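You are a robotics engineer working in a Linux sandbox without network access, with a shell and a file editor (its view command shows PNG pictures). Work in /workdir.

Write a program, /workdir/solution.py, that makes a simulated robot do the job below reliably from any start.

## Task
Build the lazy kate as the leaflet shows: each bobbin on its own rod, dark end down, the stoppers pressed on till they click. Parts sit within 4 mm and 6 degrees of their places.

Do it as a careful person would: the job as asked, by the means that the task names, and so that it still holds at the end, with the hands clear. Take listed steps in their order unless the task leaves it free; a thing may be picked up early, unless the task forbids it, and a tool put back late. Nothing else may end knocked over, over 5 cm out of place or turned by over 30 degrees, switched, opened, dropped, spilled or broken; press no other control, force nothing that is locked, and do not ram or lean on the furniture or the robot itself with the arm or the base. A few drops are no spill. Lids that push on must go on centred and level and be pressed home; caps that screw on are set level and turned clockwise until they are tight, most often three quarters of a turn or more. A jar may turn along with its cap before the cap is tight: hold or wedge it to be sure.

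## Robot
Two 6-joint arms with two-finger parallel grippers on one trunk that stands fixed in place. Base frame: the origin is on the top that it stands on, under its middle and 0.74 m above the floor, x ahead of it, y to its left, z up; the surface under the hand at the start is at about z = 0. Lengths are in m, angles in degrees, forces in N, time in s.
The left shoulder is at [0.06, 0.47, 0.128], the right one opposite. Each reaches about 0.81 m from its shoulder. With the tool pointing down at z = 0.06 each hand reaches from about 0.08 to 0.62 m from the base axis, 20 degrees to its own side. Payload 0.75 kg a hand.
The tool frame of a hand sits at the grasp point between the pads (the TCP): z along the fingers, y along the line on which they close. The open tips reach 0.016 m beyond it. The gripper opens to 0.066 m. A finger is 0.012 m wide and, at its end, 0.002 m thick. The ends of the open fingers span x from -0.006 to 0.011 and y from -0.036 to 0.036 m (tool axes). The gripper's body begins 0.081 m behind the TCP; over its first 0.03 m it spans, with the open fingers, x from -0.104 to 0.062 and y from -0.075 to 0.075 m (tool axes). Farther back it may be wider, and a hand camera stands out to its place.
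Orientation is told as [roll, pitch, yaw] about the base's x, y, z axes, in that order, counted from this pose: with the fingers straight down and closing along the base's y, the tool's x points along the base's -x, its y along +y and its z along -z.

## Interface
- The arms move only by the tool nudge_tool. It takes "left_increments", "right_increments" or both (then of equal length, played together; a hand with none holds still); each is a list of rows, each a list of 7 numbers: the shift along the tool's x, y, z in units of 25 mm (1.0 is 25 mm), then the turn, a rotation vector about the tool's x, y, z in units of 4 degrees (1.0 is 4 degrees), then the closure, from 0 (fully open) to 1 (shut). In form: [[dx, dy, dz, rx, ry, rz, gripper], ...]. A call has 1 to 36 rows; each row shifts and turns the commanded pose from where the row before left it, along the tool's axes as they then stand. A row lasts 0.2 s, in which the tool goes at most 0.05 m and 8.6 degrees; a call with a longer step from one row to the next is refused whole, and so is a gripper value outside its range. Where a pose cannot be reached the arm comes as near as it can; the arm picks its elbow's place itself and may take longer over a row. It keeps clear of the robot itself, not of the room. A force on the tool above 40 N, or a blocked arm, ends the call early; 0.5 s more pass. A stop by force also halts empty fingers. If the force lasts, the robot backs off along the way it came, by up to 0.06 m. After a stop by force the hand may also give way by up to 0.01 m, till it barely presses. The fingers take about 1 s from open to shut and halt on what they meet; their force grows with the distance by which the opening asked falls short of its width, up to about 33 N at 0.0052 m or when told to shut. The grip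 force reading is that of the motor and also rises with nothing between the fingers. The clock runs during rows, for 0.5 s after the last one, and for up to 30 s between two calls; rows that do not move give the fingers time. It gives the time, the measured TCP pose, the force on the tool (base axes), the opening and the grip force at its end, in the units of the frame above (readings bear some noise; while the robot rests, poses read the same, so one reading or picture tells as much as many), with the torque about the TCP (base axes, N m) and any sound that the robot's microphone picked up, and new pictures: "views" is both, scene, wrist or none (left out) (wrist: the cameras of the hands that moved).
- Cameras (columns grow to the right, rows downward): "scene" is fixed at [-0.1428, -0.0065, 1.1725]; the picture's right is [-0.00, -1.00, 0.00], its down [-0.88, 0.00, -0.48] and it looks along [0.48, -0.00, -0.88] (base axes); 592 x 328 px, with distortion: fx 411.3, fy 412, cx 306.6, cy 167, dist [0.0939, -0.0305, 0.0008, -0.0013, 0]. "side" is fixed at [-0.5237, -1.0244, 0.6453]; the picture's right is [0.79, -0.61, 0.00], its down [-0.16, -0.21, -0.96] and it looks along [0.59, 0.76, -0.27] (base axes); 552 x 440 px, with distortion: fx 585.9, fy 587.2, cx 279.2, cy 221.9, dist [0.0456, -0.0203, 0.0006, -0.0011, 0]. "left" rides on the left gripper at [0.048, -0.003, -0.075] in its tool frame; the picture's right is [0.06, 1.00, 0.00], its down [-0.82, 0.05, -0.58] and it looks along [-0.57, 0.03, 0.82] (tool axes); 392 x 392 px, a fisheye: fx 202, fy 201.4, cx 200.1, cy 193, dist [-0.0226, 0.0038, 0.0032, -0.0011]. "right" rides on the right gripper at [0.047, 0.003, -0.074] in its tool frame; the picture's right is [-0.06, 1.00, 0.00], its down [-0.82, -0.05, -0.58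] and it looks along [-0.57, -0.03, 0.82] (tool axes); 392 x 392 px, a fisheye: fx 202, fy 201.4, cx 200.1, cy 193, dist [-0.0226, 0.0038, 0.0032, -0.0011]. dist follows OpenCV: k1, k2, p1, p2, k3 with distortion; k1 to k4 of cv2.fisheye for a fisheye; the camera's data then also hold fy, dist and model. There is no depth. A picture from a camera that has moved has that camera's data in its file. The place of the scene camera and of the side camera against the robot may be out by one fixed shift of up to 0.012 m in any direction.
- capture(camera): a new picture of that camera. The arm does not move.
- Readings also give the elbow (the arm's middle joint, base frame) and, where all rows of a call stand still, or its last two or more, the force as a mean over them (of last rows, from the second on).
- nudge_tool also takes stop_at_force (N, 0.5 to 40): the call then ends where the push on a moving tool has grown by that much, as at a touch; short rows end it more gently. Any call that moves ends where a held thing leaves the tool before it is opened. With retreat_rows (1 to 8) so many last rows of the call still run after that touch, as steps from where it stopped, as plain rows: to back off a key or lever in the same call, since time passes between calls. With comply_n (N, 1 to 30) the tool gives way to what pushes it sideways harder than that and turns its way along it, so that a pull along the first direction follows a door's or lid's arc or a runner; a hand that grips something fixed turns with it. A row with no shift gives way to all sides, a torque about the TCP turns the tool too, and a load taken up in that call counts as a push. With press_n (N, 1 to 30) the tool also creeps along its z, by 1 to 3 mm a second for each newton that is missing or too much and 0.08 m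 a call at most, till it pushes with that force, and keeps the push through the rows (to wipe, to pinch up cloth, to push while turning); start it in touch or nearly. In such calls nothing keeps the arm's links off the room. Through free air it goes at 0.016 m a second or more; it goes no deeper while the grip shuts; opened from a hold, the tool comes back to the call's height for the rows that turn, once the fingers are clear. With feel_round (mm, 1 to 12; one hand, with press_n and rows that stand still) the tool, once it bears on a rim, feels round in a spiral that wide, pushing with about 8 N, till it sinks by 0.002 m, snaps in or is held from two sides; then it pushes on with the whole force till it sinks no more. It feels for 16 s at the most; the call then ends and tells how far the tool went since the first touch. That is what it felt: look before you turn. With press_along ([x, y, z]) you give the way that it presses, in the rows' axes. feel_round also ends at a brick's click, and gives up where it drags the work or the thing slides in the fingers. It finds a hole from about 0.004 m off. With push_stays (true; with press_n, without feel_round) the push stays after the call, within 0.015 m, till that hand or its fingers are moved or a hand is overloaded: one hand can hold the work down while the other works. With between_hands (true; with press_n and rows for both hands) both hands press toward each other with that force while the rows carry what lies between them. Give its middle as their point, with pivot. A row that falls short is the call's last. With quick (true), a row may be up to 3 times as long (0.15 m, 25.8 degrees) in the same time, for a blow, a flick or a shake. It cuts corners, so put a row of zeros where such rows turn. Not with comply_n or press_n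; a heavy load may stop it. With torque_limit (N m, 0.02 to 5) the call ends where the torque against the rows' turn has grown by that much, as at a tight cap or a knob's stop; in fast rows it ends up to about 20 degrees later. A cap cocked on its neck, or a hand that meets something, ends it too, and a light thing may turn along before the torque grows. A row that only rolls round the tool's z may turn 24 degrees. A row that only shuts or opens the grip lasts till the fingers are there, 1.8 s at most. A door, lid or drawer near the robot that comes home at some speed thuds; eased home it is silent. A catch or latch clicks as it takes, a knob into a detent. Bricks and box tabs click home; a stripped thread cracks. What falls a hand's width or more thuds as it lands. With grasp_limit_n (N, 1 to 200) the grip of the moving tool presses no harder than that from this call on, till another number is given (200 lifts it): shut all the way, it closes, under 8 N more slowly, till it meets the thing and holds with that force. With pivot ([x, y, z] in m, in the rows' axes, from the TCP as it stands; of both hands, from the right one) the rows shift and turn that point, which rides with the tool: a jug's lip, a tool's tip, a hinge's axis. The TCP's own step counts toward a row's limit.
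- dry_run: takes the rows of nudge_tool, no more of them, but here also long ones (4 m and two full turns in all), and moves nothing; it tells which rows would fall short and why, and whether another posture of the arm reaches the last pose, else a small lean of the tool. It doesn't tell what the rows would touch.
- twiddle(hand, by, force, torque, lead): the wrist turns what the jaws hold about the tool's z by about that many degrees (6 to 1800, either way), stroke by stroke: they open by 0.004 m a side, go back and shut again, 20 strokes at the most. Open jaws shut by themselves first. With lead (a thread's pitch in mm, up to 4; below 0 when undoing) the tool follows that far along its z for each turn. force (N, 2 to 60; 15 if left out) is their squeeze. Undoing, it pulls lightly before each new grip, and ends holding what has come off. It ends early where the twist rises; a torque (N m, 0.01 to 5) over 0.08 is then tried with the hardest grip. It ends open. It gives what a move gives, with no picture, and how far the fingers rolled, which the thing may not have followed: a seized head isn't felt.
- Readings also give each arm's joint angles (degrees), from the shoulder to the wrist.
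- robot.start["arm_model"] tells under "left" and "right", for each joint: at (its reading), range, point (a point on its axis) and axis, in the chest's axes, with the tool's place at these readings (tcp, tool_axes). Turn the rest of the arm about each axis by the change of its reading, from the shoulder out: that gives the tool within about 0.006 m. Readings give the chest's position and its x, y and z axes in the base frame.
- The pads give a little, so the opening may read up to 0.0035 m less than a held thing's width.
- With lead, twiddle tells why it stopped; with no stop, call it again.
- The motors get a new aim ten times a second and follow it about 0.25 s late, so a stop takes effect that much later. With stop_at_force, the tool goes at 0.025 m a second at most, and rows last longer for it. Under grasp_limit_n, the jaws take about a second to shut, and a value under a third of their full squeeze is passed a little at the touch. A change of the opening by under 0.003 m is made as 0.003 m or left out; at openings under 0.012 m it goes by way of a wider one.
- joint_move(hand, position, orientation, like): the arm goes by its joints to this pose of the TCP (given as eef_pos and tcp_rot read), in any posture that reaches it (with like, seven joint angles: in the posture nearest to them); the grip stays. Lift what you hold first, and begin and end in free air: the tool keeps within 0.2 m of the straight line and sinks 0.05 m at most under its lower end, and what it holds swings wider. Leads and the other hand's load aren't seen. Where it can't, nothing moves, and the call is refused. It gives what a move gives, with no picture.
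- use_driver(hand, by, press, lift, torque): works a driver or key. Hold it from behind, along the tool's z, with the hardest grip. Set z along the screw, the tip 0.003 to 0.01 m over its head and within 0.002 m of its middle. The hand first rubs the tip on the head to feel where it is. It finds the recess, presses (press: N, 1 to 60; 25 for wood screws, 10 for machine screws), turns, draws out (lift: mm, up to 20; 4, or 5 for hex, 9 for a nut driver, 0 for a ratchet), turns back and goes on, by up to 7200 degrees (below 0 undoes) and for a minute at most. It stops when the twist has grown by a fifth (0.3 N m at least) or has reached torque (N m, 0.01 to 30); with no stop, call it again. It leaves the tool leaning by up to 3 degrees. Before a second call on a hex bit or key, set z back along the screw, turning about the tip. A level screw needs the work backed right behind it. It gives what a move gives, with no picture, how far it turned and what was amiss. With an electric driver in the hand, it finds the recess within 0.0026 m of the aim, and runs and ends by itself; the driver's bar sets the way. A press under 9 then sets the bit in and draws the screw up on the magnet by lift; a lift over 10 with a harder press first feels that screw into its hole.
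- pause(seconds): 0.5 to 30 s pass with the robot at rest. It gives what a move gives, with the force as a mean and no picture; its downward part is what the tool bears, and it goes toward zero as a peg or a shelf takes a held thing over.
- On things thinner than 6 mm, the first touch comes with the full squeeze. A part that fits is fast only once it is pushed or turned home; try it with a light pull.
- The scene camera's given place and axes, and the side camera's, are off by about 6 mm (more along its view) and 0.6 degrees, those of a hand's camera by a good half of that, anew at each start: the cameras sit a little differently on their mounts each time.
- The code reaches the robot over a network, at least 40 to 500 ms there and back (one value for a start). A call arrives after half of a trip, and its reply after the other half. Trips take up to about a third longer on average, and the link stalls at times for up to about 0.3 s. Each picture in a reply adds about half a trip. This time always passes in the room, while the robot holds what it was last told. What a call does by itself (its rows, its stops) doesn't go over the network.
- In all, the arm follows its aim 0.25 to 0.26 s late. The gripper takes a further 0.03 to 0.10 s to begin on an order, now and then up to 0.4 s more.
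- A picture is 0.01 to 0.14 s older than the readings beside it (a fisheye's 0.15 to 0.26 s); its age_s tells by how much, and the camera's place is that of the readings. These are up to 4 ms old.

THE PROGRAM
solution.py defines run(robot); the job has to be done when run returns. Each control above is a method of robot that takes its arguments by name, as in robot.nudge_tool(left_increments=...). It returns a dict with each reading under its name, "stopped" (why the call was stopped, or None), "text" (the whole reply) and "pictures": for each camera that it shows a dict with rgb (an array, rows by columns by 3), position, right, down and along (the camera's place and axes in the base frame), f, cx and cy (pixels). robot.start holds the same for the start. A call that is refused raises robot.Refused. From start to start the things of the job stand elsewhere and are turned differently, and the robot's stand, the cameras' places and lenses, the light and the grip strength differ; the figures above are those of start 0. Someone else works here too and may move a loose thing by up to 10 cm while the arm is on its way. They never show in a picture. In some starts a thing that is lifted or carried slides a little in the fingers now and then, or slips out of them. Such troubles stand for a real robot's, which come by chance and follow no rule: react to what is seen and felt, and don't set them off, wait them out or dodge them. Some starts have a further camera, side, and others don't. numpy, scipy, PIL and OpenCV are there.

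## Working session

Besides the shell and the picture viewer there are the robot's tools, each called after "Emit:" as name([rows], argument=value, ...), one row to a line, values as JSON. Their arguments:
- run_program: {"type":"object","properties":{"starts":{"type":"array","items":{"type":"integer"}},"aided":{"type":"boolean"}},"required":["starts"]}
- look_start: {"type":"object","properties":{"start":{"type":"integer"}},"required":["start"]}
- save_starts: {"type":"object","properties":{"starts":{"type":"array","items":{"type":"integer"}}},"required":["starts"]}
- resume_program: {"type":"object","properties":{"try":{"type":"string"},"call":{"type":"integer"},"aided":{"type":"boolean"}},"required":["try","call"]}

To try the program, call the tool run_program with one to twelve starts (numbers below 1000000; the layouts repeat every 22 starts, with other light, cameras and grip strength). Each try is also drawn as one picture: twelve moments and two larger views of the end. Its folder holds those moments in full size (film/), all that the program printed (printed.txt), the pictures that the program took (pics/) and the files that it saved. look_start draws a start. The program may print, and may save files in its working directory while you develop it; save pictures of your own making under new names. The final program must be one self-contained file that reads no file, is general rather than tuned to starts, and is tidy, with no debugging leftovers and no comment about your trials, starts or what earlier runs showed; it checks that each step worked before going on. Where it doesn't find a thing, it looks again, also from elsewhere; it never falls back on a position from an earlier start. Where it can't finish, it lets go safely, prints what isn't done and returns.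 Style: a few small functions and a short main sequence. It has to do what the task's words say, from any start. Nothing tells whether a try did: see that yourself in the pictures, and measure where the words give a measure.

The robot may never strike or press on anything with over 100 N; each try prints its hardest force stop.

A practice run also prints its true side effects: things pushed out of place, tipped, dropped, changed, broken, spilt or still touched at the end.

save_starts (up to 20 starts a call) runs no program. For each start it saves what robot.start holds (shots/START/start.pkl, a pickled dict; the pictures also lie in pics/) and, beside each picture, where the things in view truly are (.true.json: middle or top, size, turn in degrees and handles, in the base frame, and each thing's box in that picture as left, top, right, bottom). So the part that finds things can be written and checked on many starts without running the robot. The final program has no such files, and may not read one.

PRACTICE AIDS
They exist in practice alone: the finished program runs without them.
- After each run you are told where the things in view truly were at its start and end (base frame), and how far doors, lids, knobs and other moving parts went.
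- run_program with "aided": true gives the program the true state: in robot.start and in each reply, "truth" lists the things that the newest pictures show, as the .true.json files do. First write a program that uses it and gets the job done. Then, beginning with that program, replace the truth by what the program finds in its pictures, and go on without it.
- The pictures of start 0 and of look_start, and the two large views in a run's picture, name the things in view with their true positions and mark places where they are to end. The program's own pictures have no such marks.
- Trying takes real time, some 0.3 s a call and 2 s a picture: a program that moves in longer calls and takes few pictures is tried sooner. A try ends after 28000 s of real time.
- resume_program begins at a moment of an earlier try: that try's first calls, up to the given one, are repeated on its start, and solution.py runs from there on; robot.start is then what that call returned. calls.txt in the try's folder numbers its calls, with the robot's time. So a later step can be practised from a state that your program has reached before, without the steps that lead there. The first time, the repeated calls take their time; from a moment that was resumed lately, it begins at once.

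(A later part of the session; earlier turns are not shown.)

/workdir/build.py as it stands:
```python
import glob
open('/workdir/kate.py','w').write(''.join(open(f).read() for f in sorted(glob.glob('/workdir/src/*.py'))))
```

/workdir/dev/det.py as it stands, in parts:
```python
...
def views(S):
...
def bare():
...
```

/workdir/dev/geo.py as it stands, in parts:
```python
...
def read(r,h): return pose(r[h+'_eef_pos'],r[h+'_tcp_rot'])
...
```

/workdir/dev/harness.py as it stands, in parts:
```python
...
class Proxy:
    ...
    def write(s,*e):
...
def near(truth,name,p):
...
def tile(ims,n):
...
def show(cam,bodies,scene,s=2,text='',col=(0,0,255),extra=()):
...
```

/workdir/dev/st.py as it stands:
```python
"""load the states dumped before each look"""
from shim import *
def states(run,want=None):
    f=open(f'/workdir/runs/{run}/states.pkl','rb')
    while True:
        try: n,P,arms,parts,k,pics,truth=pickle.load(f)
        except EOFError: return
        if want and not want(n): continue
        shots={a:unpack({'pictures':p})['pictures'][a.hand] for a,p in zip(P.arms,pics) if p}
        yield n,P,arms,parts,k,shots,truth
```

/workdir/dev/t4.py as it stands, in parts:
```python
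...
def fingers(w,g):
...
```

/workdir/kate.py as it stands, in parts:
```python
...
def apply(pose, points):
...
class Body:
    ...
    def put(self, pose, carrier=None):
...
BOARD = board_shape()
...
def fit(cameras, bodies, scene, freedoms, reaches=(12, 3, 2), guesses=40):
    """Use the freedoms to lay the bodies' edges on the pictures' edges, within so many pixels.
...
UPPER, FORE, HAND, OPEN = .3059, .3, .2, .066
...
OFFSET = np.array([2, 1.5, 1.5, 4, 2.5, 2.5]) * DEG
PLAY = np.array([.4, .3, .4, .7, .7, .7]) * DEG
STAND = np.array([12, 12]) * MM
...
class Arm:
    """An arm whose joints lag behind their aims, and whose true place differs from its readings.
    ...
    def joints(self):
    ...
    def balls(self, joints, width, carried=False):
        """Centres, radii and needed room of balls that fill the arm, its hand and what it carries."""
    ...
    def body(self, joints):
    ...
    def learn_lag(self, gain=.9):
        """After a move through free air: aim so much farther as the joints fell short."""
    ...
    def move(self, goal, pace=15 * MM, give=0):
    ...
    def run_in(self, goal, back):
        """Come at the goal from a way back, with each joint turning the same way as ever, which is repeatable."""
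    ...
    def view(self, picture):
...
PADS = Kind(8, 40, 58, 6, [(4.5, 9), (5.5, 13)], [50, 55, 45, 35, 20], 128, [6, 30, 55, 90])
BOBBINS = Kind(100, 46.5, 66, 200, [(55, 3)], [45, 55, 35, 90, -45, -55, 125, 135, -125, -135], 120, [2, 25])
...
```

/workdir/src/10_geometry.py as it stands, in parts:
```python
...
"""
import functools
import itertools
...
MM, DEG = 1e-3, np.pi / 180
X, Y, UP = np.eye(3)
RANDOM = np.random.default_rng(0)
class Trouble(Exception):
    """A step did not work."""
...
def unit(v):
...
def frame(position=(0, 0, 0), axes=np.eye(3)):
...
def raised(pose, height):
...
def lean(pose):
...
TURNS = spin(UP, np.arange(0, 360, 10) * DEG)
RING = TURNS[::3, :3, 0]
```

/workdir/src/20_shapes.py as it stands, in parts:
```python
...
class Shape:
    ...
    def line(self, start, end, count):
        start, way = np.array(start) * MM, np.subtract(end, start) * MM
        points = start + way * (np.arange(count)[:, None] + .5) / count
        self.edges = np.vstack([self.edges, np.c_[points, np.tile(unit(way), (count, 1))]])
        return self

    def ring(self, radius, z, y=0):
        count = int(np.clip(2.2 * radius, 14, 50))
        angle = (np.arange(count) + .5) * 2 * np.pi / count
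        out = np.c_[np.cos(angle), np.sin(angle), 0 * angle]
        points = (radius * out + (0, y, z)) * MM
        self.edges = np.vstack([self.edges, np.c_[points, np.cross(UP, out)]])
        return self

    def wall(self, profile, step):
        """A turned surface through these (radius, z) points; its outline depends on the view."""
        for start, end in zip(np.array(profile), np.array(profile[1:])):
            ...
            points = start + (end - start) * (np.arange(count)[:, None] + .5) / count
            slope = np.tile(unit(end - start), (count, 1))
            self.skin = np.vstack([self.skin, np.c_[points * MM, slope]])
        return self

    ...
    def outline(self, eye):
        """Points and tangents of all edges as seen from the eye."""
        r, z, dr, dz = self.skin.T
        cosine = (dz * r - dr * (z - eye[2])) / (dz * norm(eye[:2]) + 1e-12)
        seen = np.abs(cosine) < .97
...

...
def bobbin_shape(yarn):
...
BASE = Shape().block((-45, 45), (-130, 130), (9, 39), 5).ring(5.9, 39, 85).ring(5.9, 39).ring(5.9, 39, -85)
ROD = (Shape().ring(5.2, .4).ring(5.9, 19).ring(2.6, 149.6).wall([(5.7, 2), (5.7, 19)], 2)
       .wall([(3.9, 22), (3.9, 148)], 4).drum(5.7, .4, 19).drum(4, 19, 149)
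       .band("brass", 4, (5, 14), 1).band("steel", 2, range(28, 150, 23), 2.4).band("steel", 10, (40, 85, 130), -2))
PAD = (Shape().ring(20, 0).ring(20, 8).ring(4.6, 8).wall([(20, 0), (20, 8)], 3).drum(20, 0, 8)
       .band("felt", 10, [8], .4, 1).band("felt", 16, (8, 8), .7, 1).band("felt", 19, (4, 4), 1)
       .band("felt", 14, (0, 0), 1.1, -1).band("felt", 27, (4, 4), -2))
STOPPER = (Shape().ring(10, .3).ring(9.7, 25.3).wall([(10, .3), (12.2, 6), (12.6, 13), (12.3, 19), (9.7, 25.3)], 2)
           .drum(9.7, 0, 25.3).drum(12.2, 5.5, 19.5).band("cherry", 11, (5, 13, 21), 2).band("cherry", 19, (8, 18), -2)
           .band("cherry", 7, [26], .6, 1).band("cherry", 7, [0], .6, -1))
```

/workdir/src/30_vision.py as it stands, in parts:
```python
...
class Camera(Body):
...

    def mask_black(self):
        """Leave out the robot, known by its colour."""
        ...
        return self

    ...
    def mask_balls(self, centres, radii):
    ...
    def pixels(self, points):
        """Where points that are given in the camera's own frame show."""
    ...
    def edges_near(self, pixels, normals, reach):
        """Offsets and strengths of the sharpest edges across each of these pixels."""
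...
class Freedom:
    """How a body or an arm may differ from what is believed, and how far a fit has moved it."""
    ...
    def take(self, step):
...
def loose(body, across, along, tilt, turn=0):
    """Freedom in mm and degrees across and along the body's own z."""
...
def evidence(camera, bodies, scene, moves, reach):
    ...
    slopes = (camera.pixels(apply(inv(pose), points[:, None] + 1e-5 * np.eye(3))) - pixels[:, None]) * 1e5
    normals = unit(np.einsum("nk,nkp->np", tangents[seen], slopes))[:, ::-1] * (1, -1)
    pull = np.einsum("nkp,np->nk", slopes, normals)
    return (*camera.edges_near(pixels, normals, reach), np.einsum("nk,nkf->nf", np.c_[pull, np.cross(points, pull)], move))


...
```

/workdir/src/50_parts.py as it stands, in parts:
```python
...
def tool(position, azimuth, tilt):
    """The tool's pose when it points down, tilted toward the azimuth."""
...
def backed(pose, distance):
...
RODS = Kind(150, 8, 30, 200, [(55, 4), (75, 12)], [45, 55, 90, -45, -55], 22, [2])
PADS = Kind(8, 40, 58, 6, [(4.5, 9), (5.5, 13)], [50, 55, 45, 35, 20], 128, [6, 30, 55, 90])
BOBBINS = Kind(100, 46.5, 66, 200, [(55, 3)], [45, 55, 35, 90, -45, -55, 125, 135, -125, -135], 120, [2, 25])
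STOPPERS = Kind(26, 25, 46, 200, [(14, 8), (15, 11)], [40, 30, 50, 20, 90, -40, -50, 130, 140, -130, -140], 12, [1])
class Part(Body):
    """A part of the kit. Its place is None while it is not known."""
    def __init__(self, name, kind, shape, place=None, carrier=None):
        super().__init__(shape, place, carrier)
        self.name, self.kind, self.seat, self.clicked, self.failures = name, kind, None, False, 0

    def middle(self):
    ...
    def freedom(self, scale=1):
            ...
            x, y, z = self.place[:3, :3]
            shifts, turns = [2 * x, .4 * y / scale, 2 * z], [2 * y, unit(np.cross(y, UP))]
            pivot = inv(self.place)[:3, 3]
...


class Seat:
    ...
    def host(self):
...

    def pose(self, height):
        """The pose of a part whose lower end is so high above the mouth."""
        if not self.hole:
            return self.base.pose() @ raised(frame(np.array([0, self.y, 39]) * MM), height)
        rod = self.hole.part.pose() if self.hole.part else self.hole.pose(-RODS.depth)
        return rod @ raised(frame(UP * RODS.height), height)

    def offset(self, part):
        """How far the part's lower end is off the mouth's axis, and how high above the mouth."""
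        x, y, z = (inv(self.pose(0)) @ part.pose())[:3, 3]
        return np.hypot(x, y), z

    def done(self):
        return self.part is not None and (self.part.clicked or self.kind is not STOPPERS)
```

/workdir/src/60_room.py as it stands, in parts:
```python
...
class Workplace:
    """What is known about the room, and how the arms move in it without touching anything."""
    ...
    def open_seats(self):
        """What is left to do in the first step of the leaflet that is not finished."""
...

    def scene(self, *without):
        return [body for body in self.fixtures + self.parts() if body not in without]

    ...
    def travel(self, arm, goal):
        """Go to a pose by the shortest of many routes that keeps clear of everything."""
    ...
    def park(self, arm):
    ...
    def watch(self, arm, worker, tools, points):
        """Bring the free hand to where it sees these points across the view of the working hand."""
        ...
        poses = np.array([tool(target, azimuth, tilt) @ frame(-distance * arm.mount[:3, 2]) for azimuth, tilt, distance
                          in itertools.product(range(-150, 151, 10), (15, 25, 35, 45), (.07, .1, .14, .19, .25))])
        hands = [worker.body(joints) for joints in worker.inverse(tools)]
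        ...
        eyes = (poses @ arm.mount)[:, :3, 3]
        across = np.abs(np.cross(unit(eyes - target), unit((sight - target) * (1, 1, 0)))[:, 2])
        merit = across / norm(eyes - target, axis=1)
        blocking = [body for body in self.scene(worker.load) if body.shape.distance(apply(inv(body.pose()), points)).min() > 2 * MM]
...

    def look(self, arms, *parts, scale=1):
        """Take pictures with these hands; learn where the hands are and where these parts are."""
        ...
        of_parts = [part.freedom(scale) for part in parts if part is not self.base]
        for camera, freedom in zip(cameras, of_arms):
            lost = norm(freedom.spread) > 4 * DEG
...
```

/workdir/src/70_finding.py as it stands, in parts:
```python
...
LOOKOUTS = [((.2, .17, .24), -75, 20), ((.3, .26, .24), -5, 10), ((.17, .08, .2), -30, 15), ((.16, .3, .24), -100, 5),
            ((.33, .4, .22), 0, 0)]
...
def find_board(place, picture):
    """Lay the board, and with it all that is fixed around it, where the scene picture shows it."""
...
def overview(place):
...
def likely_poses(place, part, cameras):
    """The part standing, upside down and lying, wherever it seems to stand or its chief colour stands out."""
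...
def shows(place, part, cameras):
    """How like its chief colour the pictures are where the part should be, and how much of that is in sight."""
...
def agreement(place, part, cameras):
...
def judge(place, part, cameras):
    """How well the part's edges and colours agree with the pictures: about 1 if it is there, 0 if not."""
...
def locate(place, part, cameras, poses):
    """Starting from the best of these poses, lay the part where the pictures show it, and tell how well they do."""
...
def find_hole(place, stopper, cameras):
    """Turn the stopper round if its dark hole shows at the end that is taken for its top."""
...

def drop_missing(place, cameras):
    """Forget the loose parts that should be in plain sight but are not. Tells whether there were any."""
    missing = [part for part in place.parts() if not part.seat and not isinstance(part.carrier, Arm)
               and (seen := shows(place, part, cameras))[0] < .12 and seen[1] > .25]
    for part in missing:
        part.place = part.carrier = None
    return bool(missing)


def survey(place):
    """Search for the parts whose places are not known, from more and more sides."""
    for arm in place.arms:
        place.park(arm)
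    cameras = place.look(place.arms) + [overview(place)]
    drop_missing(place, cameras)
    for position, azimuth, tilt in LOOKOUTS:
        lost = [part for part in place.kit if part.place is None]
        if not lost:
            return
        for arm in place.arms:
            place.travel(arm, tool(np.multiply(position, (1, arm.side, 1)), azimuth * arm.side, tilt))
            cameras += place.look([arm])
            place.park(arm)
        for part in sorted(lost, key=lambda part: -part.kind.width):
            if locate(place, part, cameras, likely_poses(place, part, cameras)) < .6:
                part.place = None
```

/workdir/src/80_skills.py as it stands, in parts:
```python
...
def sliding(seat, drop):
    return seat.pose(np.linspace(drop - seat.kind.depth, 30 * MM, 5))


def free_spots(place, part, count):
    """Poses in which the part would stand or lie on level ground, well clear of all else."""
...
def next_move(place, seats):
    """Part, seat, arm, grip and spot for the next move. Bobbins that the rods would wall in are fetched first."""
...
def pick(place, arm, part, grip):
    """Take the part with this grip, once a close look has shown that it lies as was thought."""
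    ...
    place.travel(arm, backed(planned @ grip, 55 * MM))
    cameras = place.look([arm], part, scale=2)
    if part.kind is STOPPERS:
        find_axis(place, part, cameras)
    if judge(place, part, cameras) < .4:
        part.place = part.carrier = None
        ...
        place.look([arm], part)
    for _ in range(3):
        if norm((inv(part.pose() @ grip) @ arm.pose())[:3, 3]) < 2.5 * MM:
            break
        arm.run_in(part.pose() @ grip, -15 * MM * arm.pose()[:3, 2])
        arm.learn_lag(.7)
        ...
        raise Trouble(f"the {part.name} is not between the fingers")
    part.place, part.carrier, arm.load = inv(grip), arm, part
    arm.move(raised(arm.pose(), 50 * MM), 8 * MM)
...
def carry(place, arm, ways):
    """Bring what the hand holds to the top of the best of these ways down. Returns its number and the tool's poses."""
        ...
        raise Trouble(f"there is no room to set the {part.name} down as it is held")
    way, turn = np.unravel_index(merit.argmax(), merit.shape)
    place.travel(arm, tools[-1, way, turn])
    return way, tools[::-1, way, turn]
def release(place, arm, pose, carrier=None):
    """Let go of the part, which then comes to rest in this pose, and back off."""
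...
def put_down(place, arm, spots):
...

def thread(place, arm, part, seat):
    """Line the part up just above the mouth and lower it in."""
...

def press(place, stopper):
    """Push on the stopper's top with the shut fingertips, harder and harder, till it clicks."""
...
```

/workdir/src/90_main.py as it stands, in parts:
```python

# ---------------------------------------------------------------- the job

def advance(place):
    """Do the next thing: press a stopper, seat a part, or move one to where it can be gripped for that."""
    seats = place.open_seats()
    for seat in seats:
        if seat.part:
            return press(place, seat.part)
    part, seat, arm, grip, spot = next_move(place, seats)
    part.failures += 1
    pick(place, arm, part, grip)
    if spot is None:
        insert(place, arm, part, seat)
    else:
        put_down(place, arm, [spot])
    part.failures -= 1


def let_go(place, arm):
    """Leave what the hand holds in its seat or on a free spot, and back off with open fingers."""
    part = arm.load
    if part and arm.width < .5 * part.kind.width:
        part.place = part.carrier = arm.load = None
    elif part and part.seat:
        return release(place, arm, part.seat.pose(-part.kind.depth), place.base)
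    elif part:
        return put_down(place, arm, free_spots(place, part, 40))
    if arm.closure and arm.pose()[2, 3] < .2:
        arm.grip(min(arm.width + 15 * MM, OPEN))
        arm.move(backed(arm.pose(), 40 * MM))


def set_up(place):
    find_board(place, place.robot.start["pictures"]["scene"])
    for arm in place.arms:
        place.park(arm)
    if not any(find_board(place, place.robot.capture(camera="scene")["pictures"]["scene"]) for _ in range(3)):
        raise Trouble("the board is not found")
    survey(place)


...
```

```bash
cd /workdir; python3 - <<'E'
def sub(path,pairs):
    s=open(path).read()
    for a,b in pairs:
        assert a in s,(path,a)
        s=s.replace(a,b)
    open(path,'w').write(s)
def tail(path,mark,new):
    s=open(path).read(); open(path,'w').write(s[:s.index(mark)]+new)
sub('src/10_geometry.py',[('import functools','import contextlib\nimport functools')])
sub('src/50_parts.py',[
('128, [6, 30, 55, 90])','128, [12, 30, 55, 90])'),
('''        self.name, self.kind, self.seat, self.clicked, self.failures = name, kind, None, False, 0
''','''        self.name, self.kind, self.home = name, kind, place
        self.seat, self.clicked, self.failures = None, False, 0

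    def forget(self):
        if self.seat:
            self.seat.part = None
        self.place = self.carrier = self.seat = None
'''),
('''    def pose(self, height):
        """The pose of a part whose lower end is so high above the mouth."""
        if not self.hole:
            return self.base.pose() @ raised(frame(np.array([0, self.y, 39]) * MM), height)
        rod = self.hole.part.pose() if self.hole.part else self.hole.pose(-RODS.depth)
        return rod @ raised(frame(UP * RODS.height), height)
''','''    def plumb(self, height):
        """The pose of a part whose lower end is so high above the mouth, with the rod quite upright."""
        mouth = 39 * MM + (RODS.height - RODS.depth if self.hole else 0)
        return self.base.pose() @ raised(frame((0, self.y * MM, mouth)), height)

    def pose(self, height):
        """The same with the rod as it stands."""
        rod = self.hole and self.hole.part
        return rod.pose() @ raised(frame(UP * RODS.height), height) if rod else self.plumb(height)

    def home(self):
        return self.pose(-self.kind.depth)
'''),
])
sub('src/60_room.py',[
('''(15, 25, 35, 45), (.07, .1, .14, .19, .25))])''','''(20, 30), (.1, .13, .17, .21, .26))])'''),
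('''        across = np.abs(np.cross(unit(eyes - target), unit((sight - target) * (1, 1, 0)))[:, 2])
''','''        across = np.abs(np.cross(unit((eyes - target) * (1, 1, 0)), unit((sight - target) * (1, 1, 0)))[:, 2])
'''),
])
tail('src/60_room.py','        for camera, freedom in zip(cameras, of_arms):','''        for arm, camera, freedom in zip(arms, cameras, of_arms):
            other = self.other(arm)
            camera.mask_balls(*other.balls(other.joints(), other.width)[:2])
            fit([camera], marks, scene, [freedom], (30, 6, 3), 60)
        for freedom in of_parts:
            fit(cameras, [freedom.thing], scene, [freedom], (int(6 + 7 * scale), 3))
        fit(cameras, marks + list(parts), scene, of_arms + of_parts + [loose(self.base, .2, 0, 0, .1)], (3, 2), 0)
        for arm, camera, freedom in zip(arms, cameras, of_arms):
            arm.spread = freedom.spread @ freedom.doubt @ freedom.spread.T
            camera.put(camera.pose())
        return cameras
''')
tail('src/70_finding.py','def drop_missing','''def drop_missing(place, cameras):
    """Forget the parts that should be in plain sight but are not. Tells whether there were any."""
    missing = [part for part in place.parts() if not isinstance(part.carrier, Arm)
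               and (seen := shows(place, part, cameras))[0] < .1 and seen[1] > .25]
    for part in missing:
        part.forget()
    return bool(missing)


def find(place, part, cameras):
    """Look for the part in the seats that are open, in its holder and then everywhere."""
    homes = [(seat.home(), seat) for seat in place.open_seats() if part in seat.parts and not seat.part]
    for pose, seat in homes + [(place.board.pose() @ part.home, None) for _ in [0] if part.home is not None]:
        part.put(pose, place.base if seat else place.board)
        fit(cameras, [part], place.scene(), [part.freedom()], (5, 2))
        if judge(place, part, cameras) > .6:
            return seat and seat.take(part)
    if locate(place, part, cameras, likely_poses(place, part, cameras)) < .6:
        part.forget()


def survey(place):
    """Search for the parts whose places are not known, from more and more sides."""
    for arm in place.arms:
        place.park(arm)
    cameras = place.look(place.arms) + [overview(place)]
    drop_missing(place, cameras)
    for position, azimuth, tilt in LOOKOUTS:
        if not place.lost():
            return
        for arm in place.arms:
            place.travel(arm, tool(np.multiply(position, (1, arm.side, 1)), azimuth * arm.side, tilt))
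            cameras += place.look([arm])
            place.park(arm)
        for part in sorted(place.lost(), key=lambda part: -part.kind.width):
            find(place, part, cameras)
''')
sub('src/50_parts.py',[('''    def done(self):''','''    def take(self, part):
        self.part, part.seat = part, self

    def done(self):''')])
sub('src/60_room.py',[('''    def scene(self, *without):''','''    def lost(self):
        return [part for part in self.kit if part.place is None]

    def scene(self, *without):''')])
sub('src/80_skills.py',[
('''        part.place = part.carrier = None
    if drop_missing''','''        part.forget()
    if drop_missing'''),
('return seat.pose(np.linspace(drop','return seat.plumb(np.linspace(drop'),
('''    way, turn = np.unravel_index(merit.argmax(), merit.shape)
    place.travel''','''    way, turn = np.unravel_index((merit + RANDOM.normal(size=len(TURNS)) * .4 * part.failures).argmax(), merit.shape)
    place.travel'''),
('''    place.look([arm], part, scale=2)


def aligned''','''    place.look([arm], part, scale=3)


def aligned'''),
])
s=open('src/80_skills.py').read()
s=s[:s.index('def thread')]+'''def line_up(place, arm, part, seat, aside):
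    """Bring the part just above the mouth, so far aside of where that is seen."""
    for attempt, height in enumerate(np.array([10, 4, 4, 4, 4, 4]) * MM):
        arm.run_in(aligned(arm, seat.pose(height) @ frame(aside)), 12 * MM * UP)
        place.look(place.arms, part, seat.host())
        if norm((seat.offset(part) - aside)[:2]) < (.8 + .1 * attempt) * MM:
            return arm.learn_lag(1)
        arm.learn_lag(max(1 / (attempt + 1), .4))


def thread(place, arm, part, seat):
    """Lower the part's end into the mouth, or else try a little to each side. Tells whether it went in."""
    for aside in np.vstack([np.zeros((2, 3)), RING[::4] * 1.5 * MM]):
        line_up(place, arm, part, seat, aside)
        arm.move(frame(-(seat.offset(part)[2] + 6 * MM) * seat.pose(0)[:3, 2]) @ arm.pose(), 3 * MM)
        place.look(place.arms, part, seat.host())
        if seat.offset(part)[2] < -3 * MM:
            return True
        arm.move(raised(arm.pose(), 10 * MM))
        place.look(place.arms, part, seat.host(), scale=3)
    return False


def lower(place, arm, part, seat, drop):
    """Slide the part down till it is so far above its seat, or goes no farther."""
    end, above = drop - part.kind.depth, np.inf
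    while end + 2 * MM < seat.offset(part)[2] < above - 1.5 * MM:
        above = seat.offset(part)[2]
        arm.move(aligned(arm, seat.plumb(max(above - 35 * MM, end))), 6 * MM)
        place.look(place.arms, part, seat.host())


def present(place, arm, part, seat):
    """Carry the part over its seat and have the other hand watch. Returns the height from which to let it go."""
    way, tools = carry(place, arm, np.array([sliding(seat, drop) for drop in part.kind.drops]))
    place.watch(place.other(arm), arm, tools[::2], seat.pose(np.array([-12, -2, 5, 12]) * MM)[:, :3, 3])
    cameras = place.look(place.arms, part, seat.host(), scale=3)
    if part.kind is STOPPERS:
        find_hole(place, part, cameras)
    if lean(part.pose()) > 30 * DEG:
        raise Trouble(f"the {part.name} is held the wrong way up")
    return part.kind.drops[way]


def insert(place, arm, part, seat):
    """Put what the hand holds in its seat, and see that it is there."""
    clicks = place.clicks()
    drop = present(place, arm, part, seat)
    while not thread(place, arm, part, seat):
        part.failures += 1
        if part.failures % 3 == 0:
            raise Trouble(f"the {part.name} does not go in")
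        place.park(place.other(arm))
        drop = present(place, arm, part, seat)
    seat.take(part)
    lower(place, arm, part, seat, drop)
    release(place, arm, seat.home(), place.base)
    part.clicked = place.clicks() > clicks
    if judge(place, part, place.look(place.arms, part)) < .4:
        part.forget()
        raise Trouble(f"the {part.name} is not in its seat")


'''+s[s.index('def press'):]
open('src/80_skills.py','w').write(s)
sub('src/50_parts.py',[('''        """How far the part's lower end is off the mouth's axis, and how high above the mouth."""
        x, y, z = (inv(self.pose(0)) @ part.pose())[:3, 3]
        return np.hypot(x, y), z
''','''        """Where the part's lower end is, counted from the mouth."""
        return (inv(self.pose(0)) @ part.pose())[:3, 3]
''')])
open('src/90_main.py','w').write('''

# ---------------------------------------------------------------- the job

def advance(place):
    """Do the next thing: press a stopper, seat a part, or move one to where it can be gripped for that."""
    if drop_missing(place, [overview(place)]):
        survey(place)
    seats = place.open_seats()
    for seat in seats:
        if seat.part:
            return press(place, seat.part)
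    part, seat, arm, grip, spot = next_move(place, seats)
    try:
        pick(place, arm, part, grip)
        if spot is None:
            insert(place, arm, part, seat)
        else:
            put_down(place, arm, [spot])
    except Trouble:
        part.failures += 1
        raise


def let_go(place, arm):
    """Leave what the hand holds in its seat or on a free spot, and back off with open fingers."""
    part = arm.load
    if part and arm.width < .5 * part.kind.width:
        arm.load = part.forget()
    elif part and part.seat:
        return release(place, arm, part.seat.home(), place.base)
    elif part:
        place.least = .35
        spots = free_spots(place, part, 40)
        return put_down(place, arm, np.vstack([raised(spots, height) for height in (0, 10 * MM, 25 * MM)]))
    if arm.closure and arm.pose()[2, 3] < .2:
        arm.grip(min(arm.width + 15 * MM, OPEN))
        arm.move(backed(arm.pose(), 40 * MM))


def set_up(place):
    find_board(place, place.robot.start["pictures"]["scene"])
    for arm in place.arms:
        place.park(arm)
    if not any(find_board(place, place.robot.capture(camera="scene")["pictures"]["scene"]) for _ in range(3)):
        raise Trouble("the board is not found")


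def build(place):
    for arm in place.arms:
        let_go(place, arm)
    survey(place)
    while place.open_seats():
        advance(place)


def run(robot):
    place = Workplace(robot)
    set_up(place)
    for _ in range(6):
        try:
            build(place)
            break
        except Trouble as trouble:
            print(f"Trying again, as {trouble}.")
    for arm, step in itertools.product(place.arms, (let_go, Workplace.park)):
        with contextlib.suppress(Trouble):
            step(place, arm)
    undone = [seat.name for step in place.steps for seat in step if not seat.done()]
    print(f"Not done: {', '.join(undone)}." if undone else "The lazy kate is built.")
''')
E
python3 build.py; cat > dev/m5.py <<'E'
from st import *
run=sys.argv[1]; ns=eval(sys.argv[2]); ims=[]
class R: n=0;time=0
for n,P,arms,parts,k,shots,truth in states(run,lambda n:n in ns):
    P.board.shape=BOARD; Arm.camera=lambda a:a.view(shots[a])
    t=time.time(); cams=P.look(arms,*parts,**eval(sys.argv[3]) if sys.argv[3:] else k)
    tr=near(truth,parts[0].name.split()[-1],parts[0].middle())
    print(n,'%.1fs'%(time.time()-t),parts[0].name,(parts[0].middle()-tr['centre'])*1e3,'lean %.1f/%s'%(lean(parts[0].pose())/DEG,tr['tilt']),'agree %.2f'%agreement(P,parts[0],cams))
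    ims+=[show(c,P.scene(),P.scene(),1.5,str(n)) for c in cams]
cv2.imwrite('/workdir/v/a.jpg',tile(ims[:4],2))
E
cd dev; python3 m5.py 017_start20 "(53,62,66,69)" "dict(scale=2)"
```

```text
53 0.2s rod [ 9.2 -5.7  0.2] lean 0.3/1 agree 0.70
62 0.1s rod [ 8.4 -4.   4.5] lean 1.1/1 agree 0.67
66 0.1s rod [ 9.2 -3.6  4.5] lean 0.5/1 agree 0.69
69 0.1s rod [ 9.  -3.9  4.3] lean 2.2/0 agree 0.66
```

View /workdir/v/a.jpg

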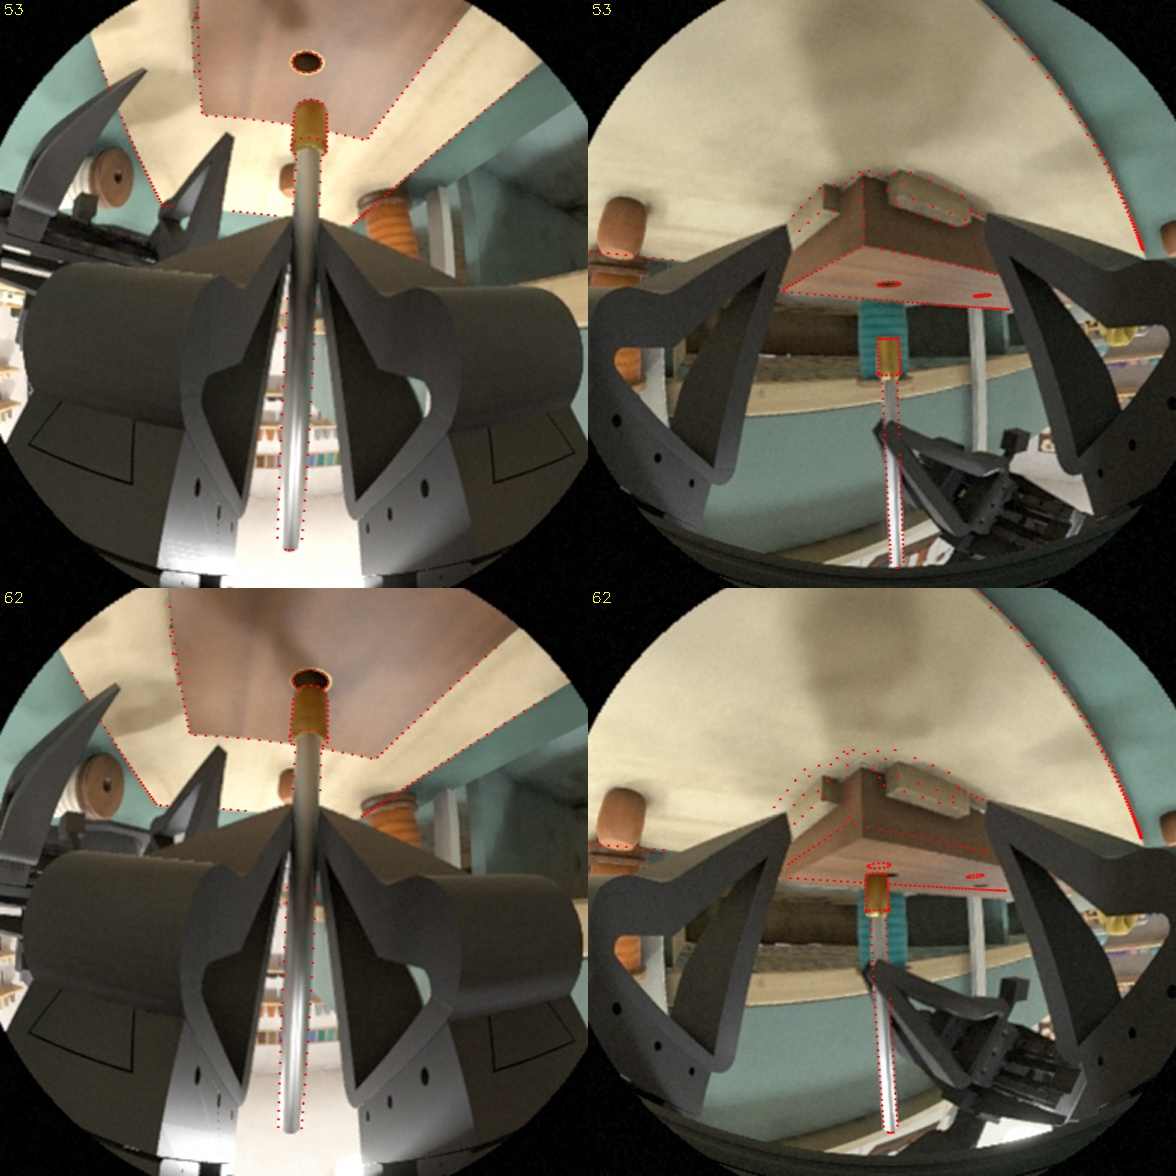

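```bash
cd /workdir; cat > dev/ed.py <<'E'
def sub(path,pairs):
    path='/workdir/src/'+path if '/' not in path else path
    s=open(path).read()
    for a,b in pairs:
        assert s.count(a)==1,(path,s.count(a),a)
        s=s.replace(a,b)
    open(path,'w').write(s)
def between(path,start,end,new):
    path='/workdir/src/'+path
    s=open(path).read(); i=s.index(start); j=s.index(end,i+1) if end else len(s); open(path,'w').write(s[:i]+new+s[j:])
def build():
    import os; os.system('python3 /workdir/build.py')
E
cd dev; python3 - <<'E'
from ed import *
sub('20_shapes.py',[('np.tile(unit(way), (count, 1))','np.tile(way / count, (count, 1))'),
('np.c_[points, np.cross(UP, out)]','np.c_[points, np.cross(UP, out) * 2 * np.pi * radius * MM / count]'),
('''            slope = np.tile(unit(end - start), (count, 1))
            self.skin = np.vstack([self.skin, np.c_[points * MM, slope]])''','''            self.skin = np.vstack([self.skin, np.c_[points, np.tile((end - start) / count, (count, 1))] * MM])'''),
('"""Points and tangents of all edges as seen from the eye."""','"""Middles and lengthwise spans of the pieces of all edges, as seen from the eye."""'),
('(dz * norm(eye[:2]) + 1e-12)','(dz * norm(eye[:2]) + 1e-15)')])
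sub('30_vision.py',[('''    normals = unit(np.einsum("nk,nkp->np", tangents[seen], slopes))[:, ::-1] * (1, -1)
    pull = np.einsum("nkp,np->nk", slopes, normals)
    return (*camera.edges_near(pixels, normals, reach), np.einsum("nk,nkf->nf", np.c_[pull, np.cross(points, pull)], move))
''','''    spans = np.einsum("nk,nkp->np", tangents[seen], slopes)
    normals = unit(spans)[:, ::-1] * (1, -1)
    pull = np.einsum("nkp,np->nk", slopes, normals)
    effect = np.einsum("nk,nkf->nf", np.c_[pull, np.cross(points, pull)], move)
    apart = np.diff(np.cumsum(np.minimum(norm(spans, axis=1) / 2, 1)).astype(int), prepend=0) > 0
    return (*camera.edges_near(pixels[apart], normals[apart], reach), effect[apart])
''')])
between('60_room.py','    def look(',None,'''    def orient(self, arm, camera, marks):
        """Find the hand's place by its picture, distrusting what was learnt if that fits clearly better."""
        camera.mask_balls(*self.other(arm).balls(self.other(arm).joints(), self.other(arm).width)[:2])
        error, results = arm.error, []
        for distrust in (0, 1):
            arm.error = error
            freedom = Freedom(arm, np.linalg.cholesky(arm.spread + distrust * np.diag(np.r_[0 * OFFSET, 2 * PLAY, STAND / 6] ** 2)))
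            match = fit([camera], marks, self.scene(), [freedom], (20 + 12 * distrust, 6, 3), 45)[1]
            results.append((match - .07 * distrust, freedom, arm.error))
        _, freedom, arm.error = max(results, key=lambda result: result[0])
        return freedom

    def look(self, arms, *parts, scale=1):
        """Take pictures with these hands; learn where the hands are and where these parts are."""
        cameras, scene = [arm.camera() for arm in arms], self.scene()
        marks = [body for body in self.scene(*parts) if not isinstance(body.carrier, Arm)]
        of_arms = [self.orient(arm, camera, marks) for arm, camera in zip(arms, cameras)]
        of_parts = [part.freedom(scale) for part in parts if part is not self.base]
        for freedom in of_parts:
            fit(cameras, [freedom.thing], scene, [freedom], (int(6 + 7 * scale), 3))
        fit(cameras, marks + list(parts), scene, of_arms + of_parts + [loose(self.base, .2, 0, 0, .1)], (3, 2), 0)
        for arm, camera, freedom in zip(arms, cameras, of_arms):
            arm.spread = freedom.spread @ freedom.doubt @ freedom.spread.T
            camera.put(camera.pose())
        return cameras
''')
build()
sub('/workdir/dev/st.py',[("        shots=","        P.board.shape,P.base.shape=BOARD,BASE\n        for p in P.kit: p.shape={'rod':ROD,'felt pad':PAD,'stopper':STOPPER}.get(p.name) or bobbin_shape(p.name.split()[0]); p.kind={'rod':RODS,'felt pad':PADS,'stopper':STOPPERS}.get(p.name,BOBBINS)\n        shots=")])
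E
python3 m5.py 017_start20 "(53,62,66,69)" "dict(scale=2)"; python3 m5.py 017_start7 "range(140,200)" "dict(scale=1)"; cat det8.py det.py
```

```text
53 0.2s rod [ 9.2 -5.8  0.2] lean 0.3/1 agree 0.71
62 0.2s rod [ 9.  -6.   3.1] lean 0.8/1 agree 0.69
66 0.2s rod [ 9.8 -5.9  3.2] lean 1.2/1 agree 0.70
69 0.2s rod [ 9.3 -5.6  1.1] lean 0.3/0 agree 0.71
140 0.2s felt pad [  9.1 -15.   -2.4] lean 5.1/0 agree 0.96
146 0.3s felt pad [ 13.4 -11.7  -2.3] lean 0.7/6 agree 0.62
149 0.3s felt pad [ 12.4 -12.4  -1.6] lean 1.3/6 agree 0.52
152 0.3s felt pad [ 10.2 -11.8  -1.9] lean 1.5/6 agree 0.52
155 0.2s felt pad [  9.4 -12.3  -1.1] lean 0.8/6 agree 0.43
158 0.2s felt pad [  8.7 -12.2   0.4] lean 6.2/7 agree 0.59
161 0.2s felt pad [  9.9 -12.7  -1.6] lean 0.2/6 agree 0.44
164 0.2s felt pad [ 10.1 -13.   -2.1] lean 0.2/6 agree 0.51
168 0.3s felt pad [  8.9 -12.2   0.4] lean 0.6/0 agree 0.83
171 0.1s felt pad [ 11.4 -11.5  -0.1] lean 0.1/0 agree 0.77
173 0.1s felt pad [ 11.9 -11.4  -0.2] lean 0.4/0 agree 0.80
175 0.1s felt pad [ 11.9 -11.4  -0.1] lean 0.5/0 agree 0.78
178 0.1s felt pad [ 12.9 -10.9   0.4] lean 0.2/1 agree 0.60
182 0.3s felt pad [ 10.6 -11.2   0.3] lean 0.2/0 agree 0.59
185 0.3s felt pad [  9.7 -11.3   0.8] lean 0.5/1 agree 0.66
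188 0.3s felt pad [ 10.2 -10.5   0.8] lean 0.6/1 agree 0.72
191 0.3s felt pad [  9.8 -10.7   0.9] lean 0.5/0 agree 0.60
194 0.3s felt pad [  8.8 -10.7   1. ] lean 0.7/0 agree 0.60
197 0.3s felt pad [ 8.9 -9.6  0.8] lean 1.3/1 agree 0.67
from det import *
use=[0,1,2,3,6]
for S in map(int,sys.argv[1:]):
    P=bare(); b,truth,cams=views(S); P.board.place=b
    fit([cams[2]],P.scene(),P.scene(),[loose(cams[2],8,10,.7,.7)],(10,3,2)); cs=[cams[i] for i in use]; out=''
    for p in P.kit[6:9]:
        L=likely_poses(P,p,cs); out+=' | '+p.name[:2]
        for k in range(4):
            m=locate(P,p,cs,L); tr=near(truth,'bobbin',p.middle()); e=norm(p.middle()-tr['centre'])*1e3
            out+=' %.2f%s'%(m,'BAD(%d,%d)'%(e,lean(p.pose())/DEG) if e>4 or abs(lean(p.pose())/DEG-tr['tilt'])>4 else '')
    print(S,out,flush=True)
from shim import *
import glob
def views(S):
    board,truth,keep=pickle.load(open(f'/workdir/runs/016_start{S}/views.pkl','rb')); cams=[]
    for hand,pose,pic,_ in keep:
        c=Camera(pic).mask_robot()
        if pose is not None: c.place=pose
        cams.append(c)
    return board,truth,cams
STARTS=[2,5,10,11,12,15,16,20,13,17,27,42]
if __name__=='__main__':
    ims=[]
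    for S in (15,20):
        b,t,cams=views(S); ims+=[(c.rgb[...,::-1]*255).astype(np.uint8) for i,c in enumerate(cams) if i!=2]
    cv2.imwrite('/workdir/v/a.png',tile(ims,4))
def bare():
    P=Workplace.__new__(Workplace); A=K.Arm
    class Fake:
        def __init__(s,*a): pass
    K.Arm=Fake; P.__init__(None); K.Arm=A; return P
```

```bash
cd /workdir/dev; cat > m6.py <<'E'
from st import *
run=sys.argv[1]; ns=eval(sys.argv[2]); ims=[]; Z=int(sys.argv[3])
for n,P,arms,parts,k,shots,truth in states(run,lambda n:n in ns):
    Arm.camera=lambda a:a.view(shots[a]); cams=P.look(arms,*parts,**k)
    for c in cams:
        u=c.pixels(apply(inv(c.pose()),parts[0].middle()[None]))[0]*Z; x,y=np.clip(u-(200,130),0,(392*Z-400,392*Z-260)).astype(int)
        ims.append(show(c,parts,P.scene(),Z,str(n))[y:y+260,x:x+400])
cv2.imwrite('/workdir/v/a.jpg',tile(ims[:9],3))
E
python3 m6.py 017_start7 "(137,140,149,178,185,188)" 4
```

```text
(no output)
```

View /workdir/v/a.jpg

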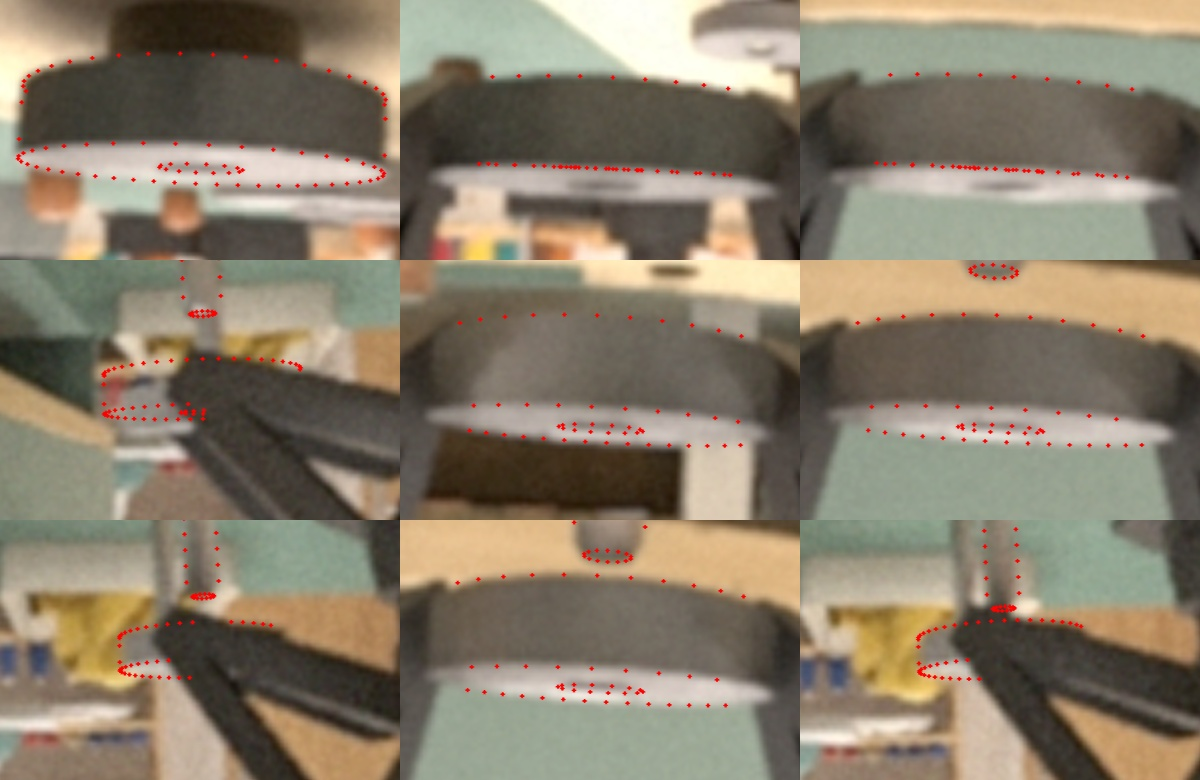

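```bash
cd /workdir/dev; python3 - <<'E'
from ed import *
sub('50_parts.py',[("shifts, turns = [2 * x, .4 * y / scale, 2 * z], [2 * y, unit(np.cross(y, UP))]","tilt = .35 / scale if self.kind is PADS else 1\n            shifts, turns = [2 * x, .4 * y / scale, 2 * z], [2 * tilt * y, tilt * unit(np.cross(y, UP))]")])
sub('80_skills.py',[('''    for _ in range(3):
        if norm((inv(part.pose() @ grip) @ arm.pose())[:3, 3]) < 2.5 * MM:
            break
''','''    for attempt in range(4):
        miss = (inv(arm.pose()) @ part.pose() @ grip)[:3, 3]
        if norm(miss) < 2.5 * MM or attempt == 3:
            break
'''),("part.place, part.carrier, arm.load = inv(grip), arm, part","part.place, part.carrier, arm.load = frame(miss * (1, 0, 1)) @ inv(grip), arm, part")])
build()
sub('/workdir/dev/det.py',[('mask_robot','mask_black')])
E
cat > det9.py <<'E'
from det import *
use=[0,1,2,3,6]
for S in map(int,sys.argv[1:]):
    P=bare(); b,truth,cams=views(S); P.board.place=b
    fit([cams[2]],P.scene(),P.scene(),[loose(cams[2],8,10,.7,.7)],(10,3,2)); cs=[cams[i] for i in use]; out=''
    for p in P.kit[6:]+[Part('stopper',STOPPERS,STOPPER)]:
        m=locate(P,p,cs,likely_poses(P,p,cs)); tr=near(truth,p.name.split()[-1],p.middle()); e=norm(p.middle()-tr['centre'])*1e3
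        out+=' %s %.2f%s'%(p.name[:2],m,'BAD(%d,%d/%d)'%(e,lean(p.pose())/DEG,tr['tilt']) if e>4 or abs(lean(p.pose())/DEG-tr['tilt'])>6 else '')
        if m<.6: p.place=None
    print(S,out,flush=True)
E
(python3 det9.py 2 5 10 11 12 15 & python3 det9.py 16 20 13 17 27 42; wait)
```

```text
16  gr 0.99 te 0.90 or 0.99 st 1.18 st 1.17 st 1.11BAD(3,90/180) st 0.27BAD(208,90/180)
2  gr 1.22 te 1.00 or 1.12 st 1.10 st 1.09 st 1.03 st 0.44BAD(170,90/0)
5  gr 0.93 te 1.03 or 1.04 st 1.22 st 1.22 st 1.10 st 0.35BAD(177,89/0)
20  gr 1.00 te 1.09 or 1.17 st 1.12 st 1.17 st 1.13 st 0.17BAD(178,89/0)
10  gr 1.02 te 0.86 or 1.13 st 1.17 st 1.14 st 1.03 st 0.29BAD(107,89/0)
13  gr 1.24 te 1.03 or 1.21 st 1.06 st 1.10 st 1.06 st 0.27BAD(174,89/0)
11  gr 1.14 te 1.01 or 1.09 st 1.15 st 1.16 st 1.12 st 0.35BAD(214,90/0)
17  gr 0.82 te 1.05 or 1.03 st 1.10 st 1.02 st 1.07 st 0.31BAD(128,89/0)
12  gr 1.05 te 1.27 or 1.13 st 1.19 st 1.08 st 1.10 st 0.20BAD(146,89/0)
27  gr 1.00 te 1.00 or 1.11 st 1.04 st 1.09 st 1.09 st 0.18BAD(187,89/0)
15  gr 0.93 te 1.20 or 1.24 st 1.25 st 1.12 st 1.05 st 0.25BAD(99,89/0)
42  gr 0.88 te 1.00 or 1.05 st 1.10 st 1.10 st 1.08 st 0.43BAD(177,90/0)
```

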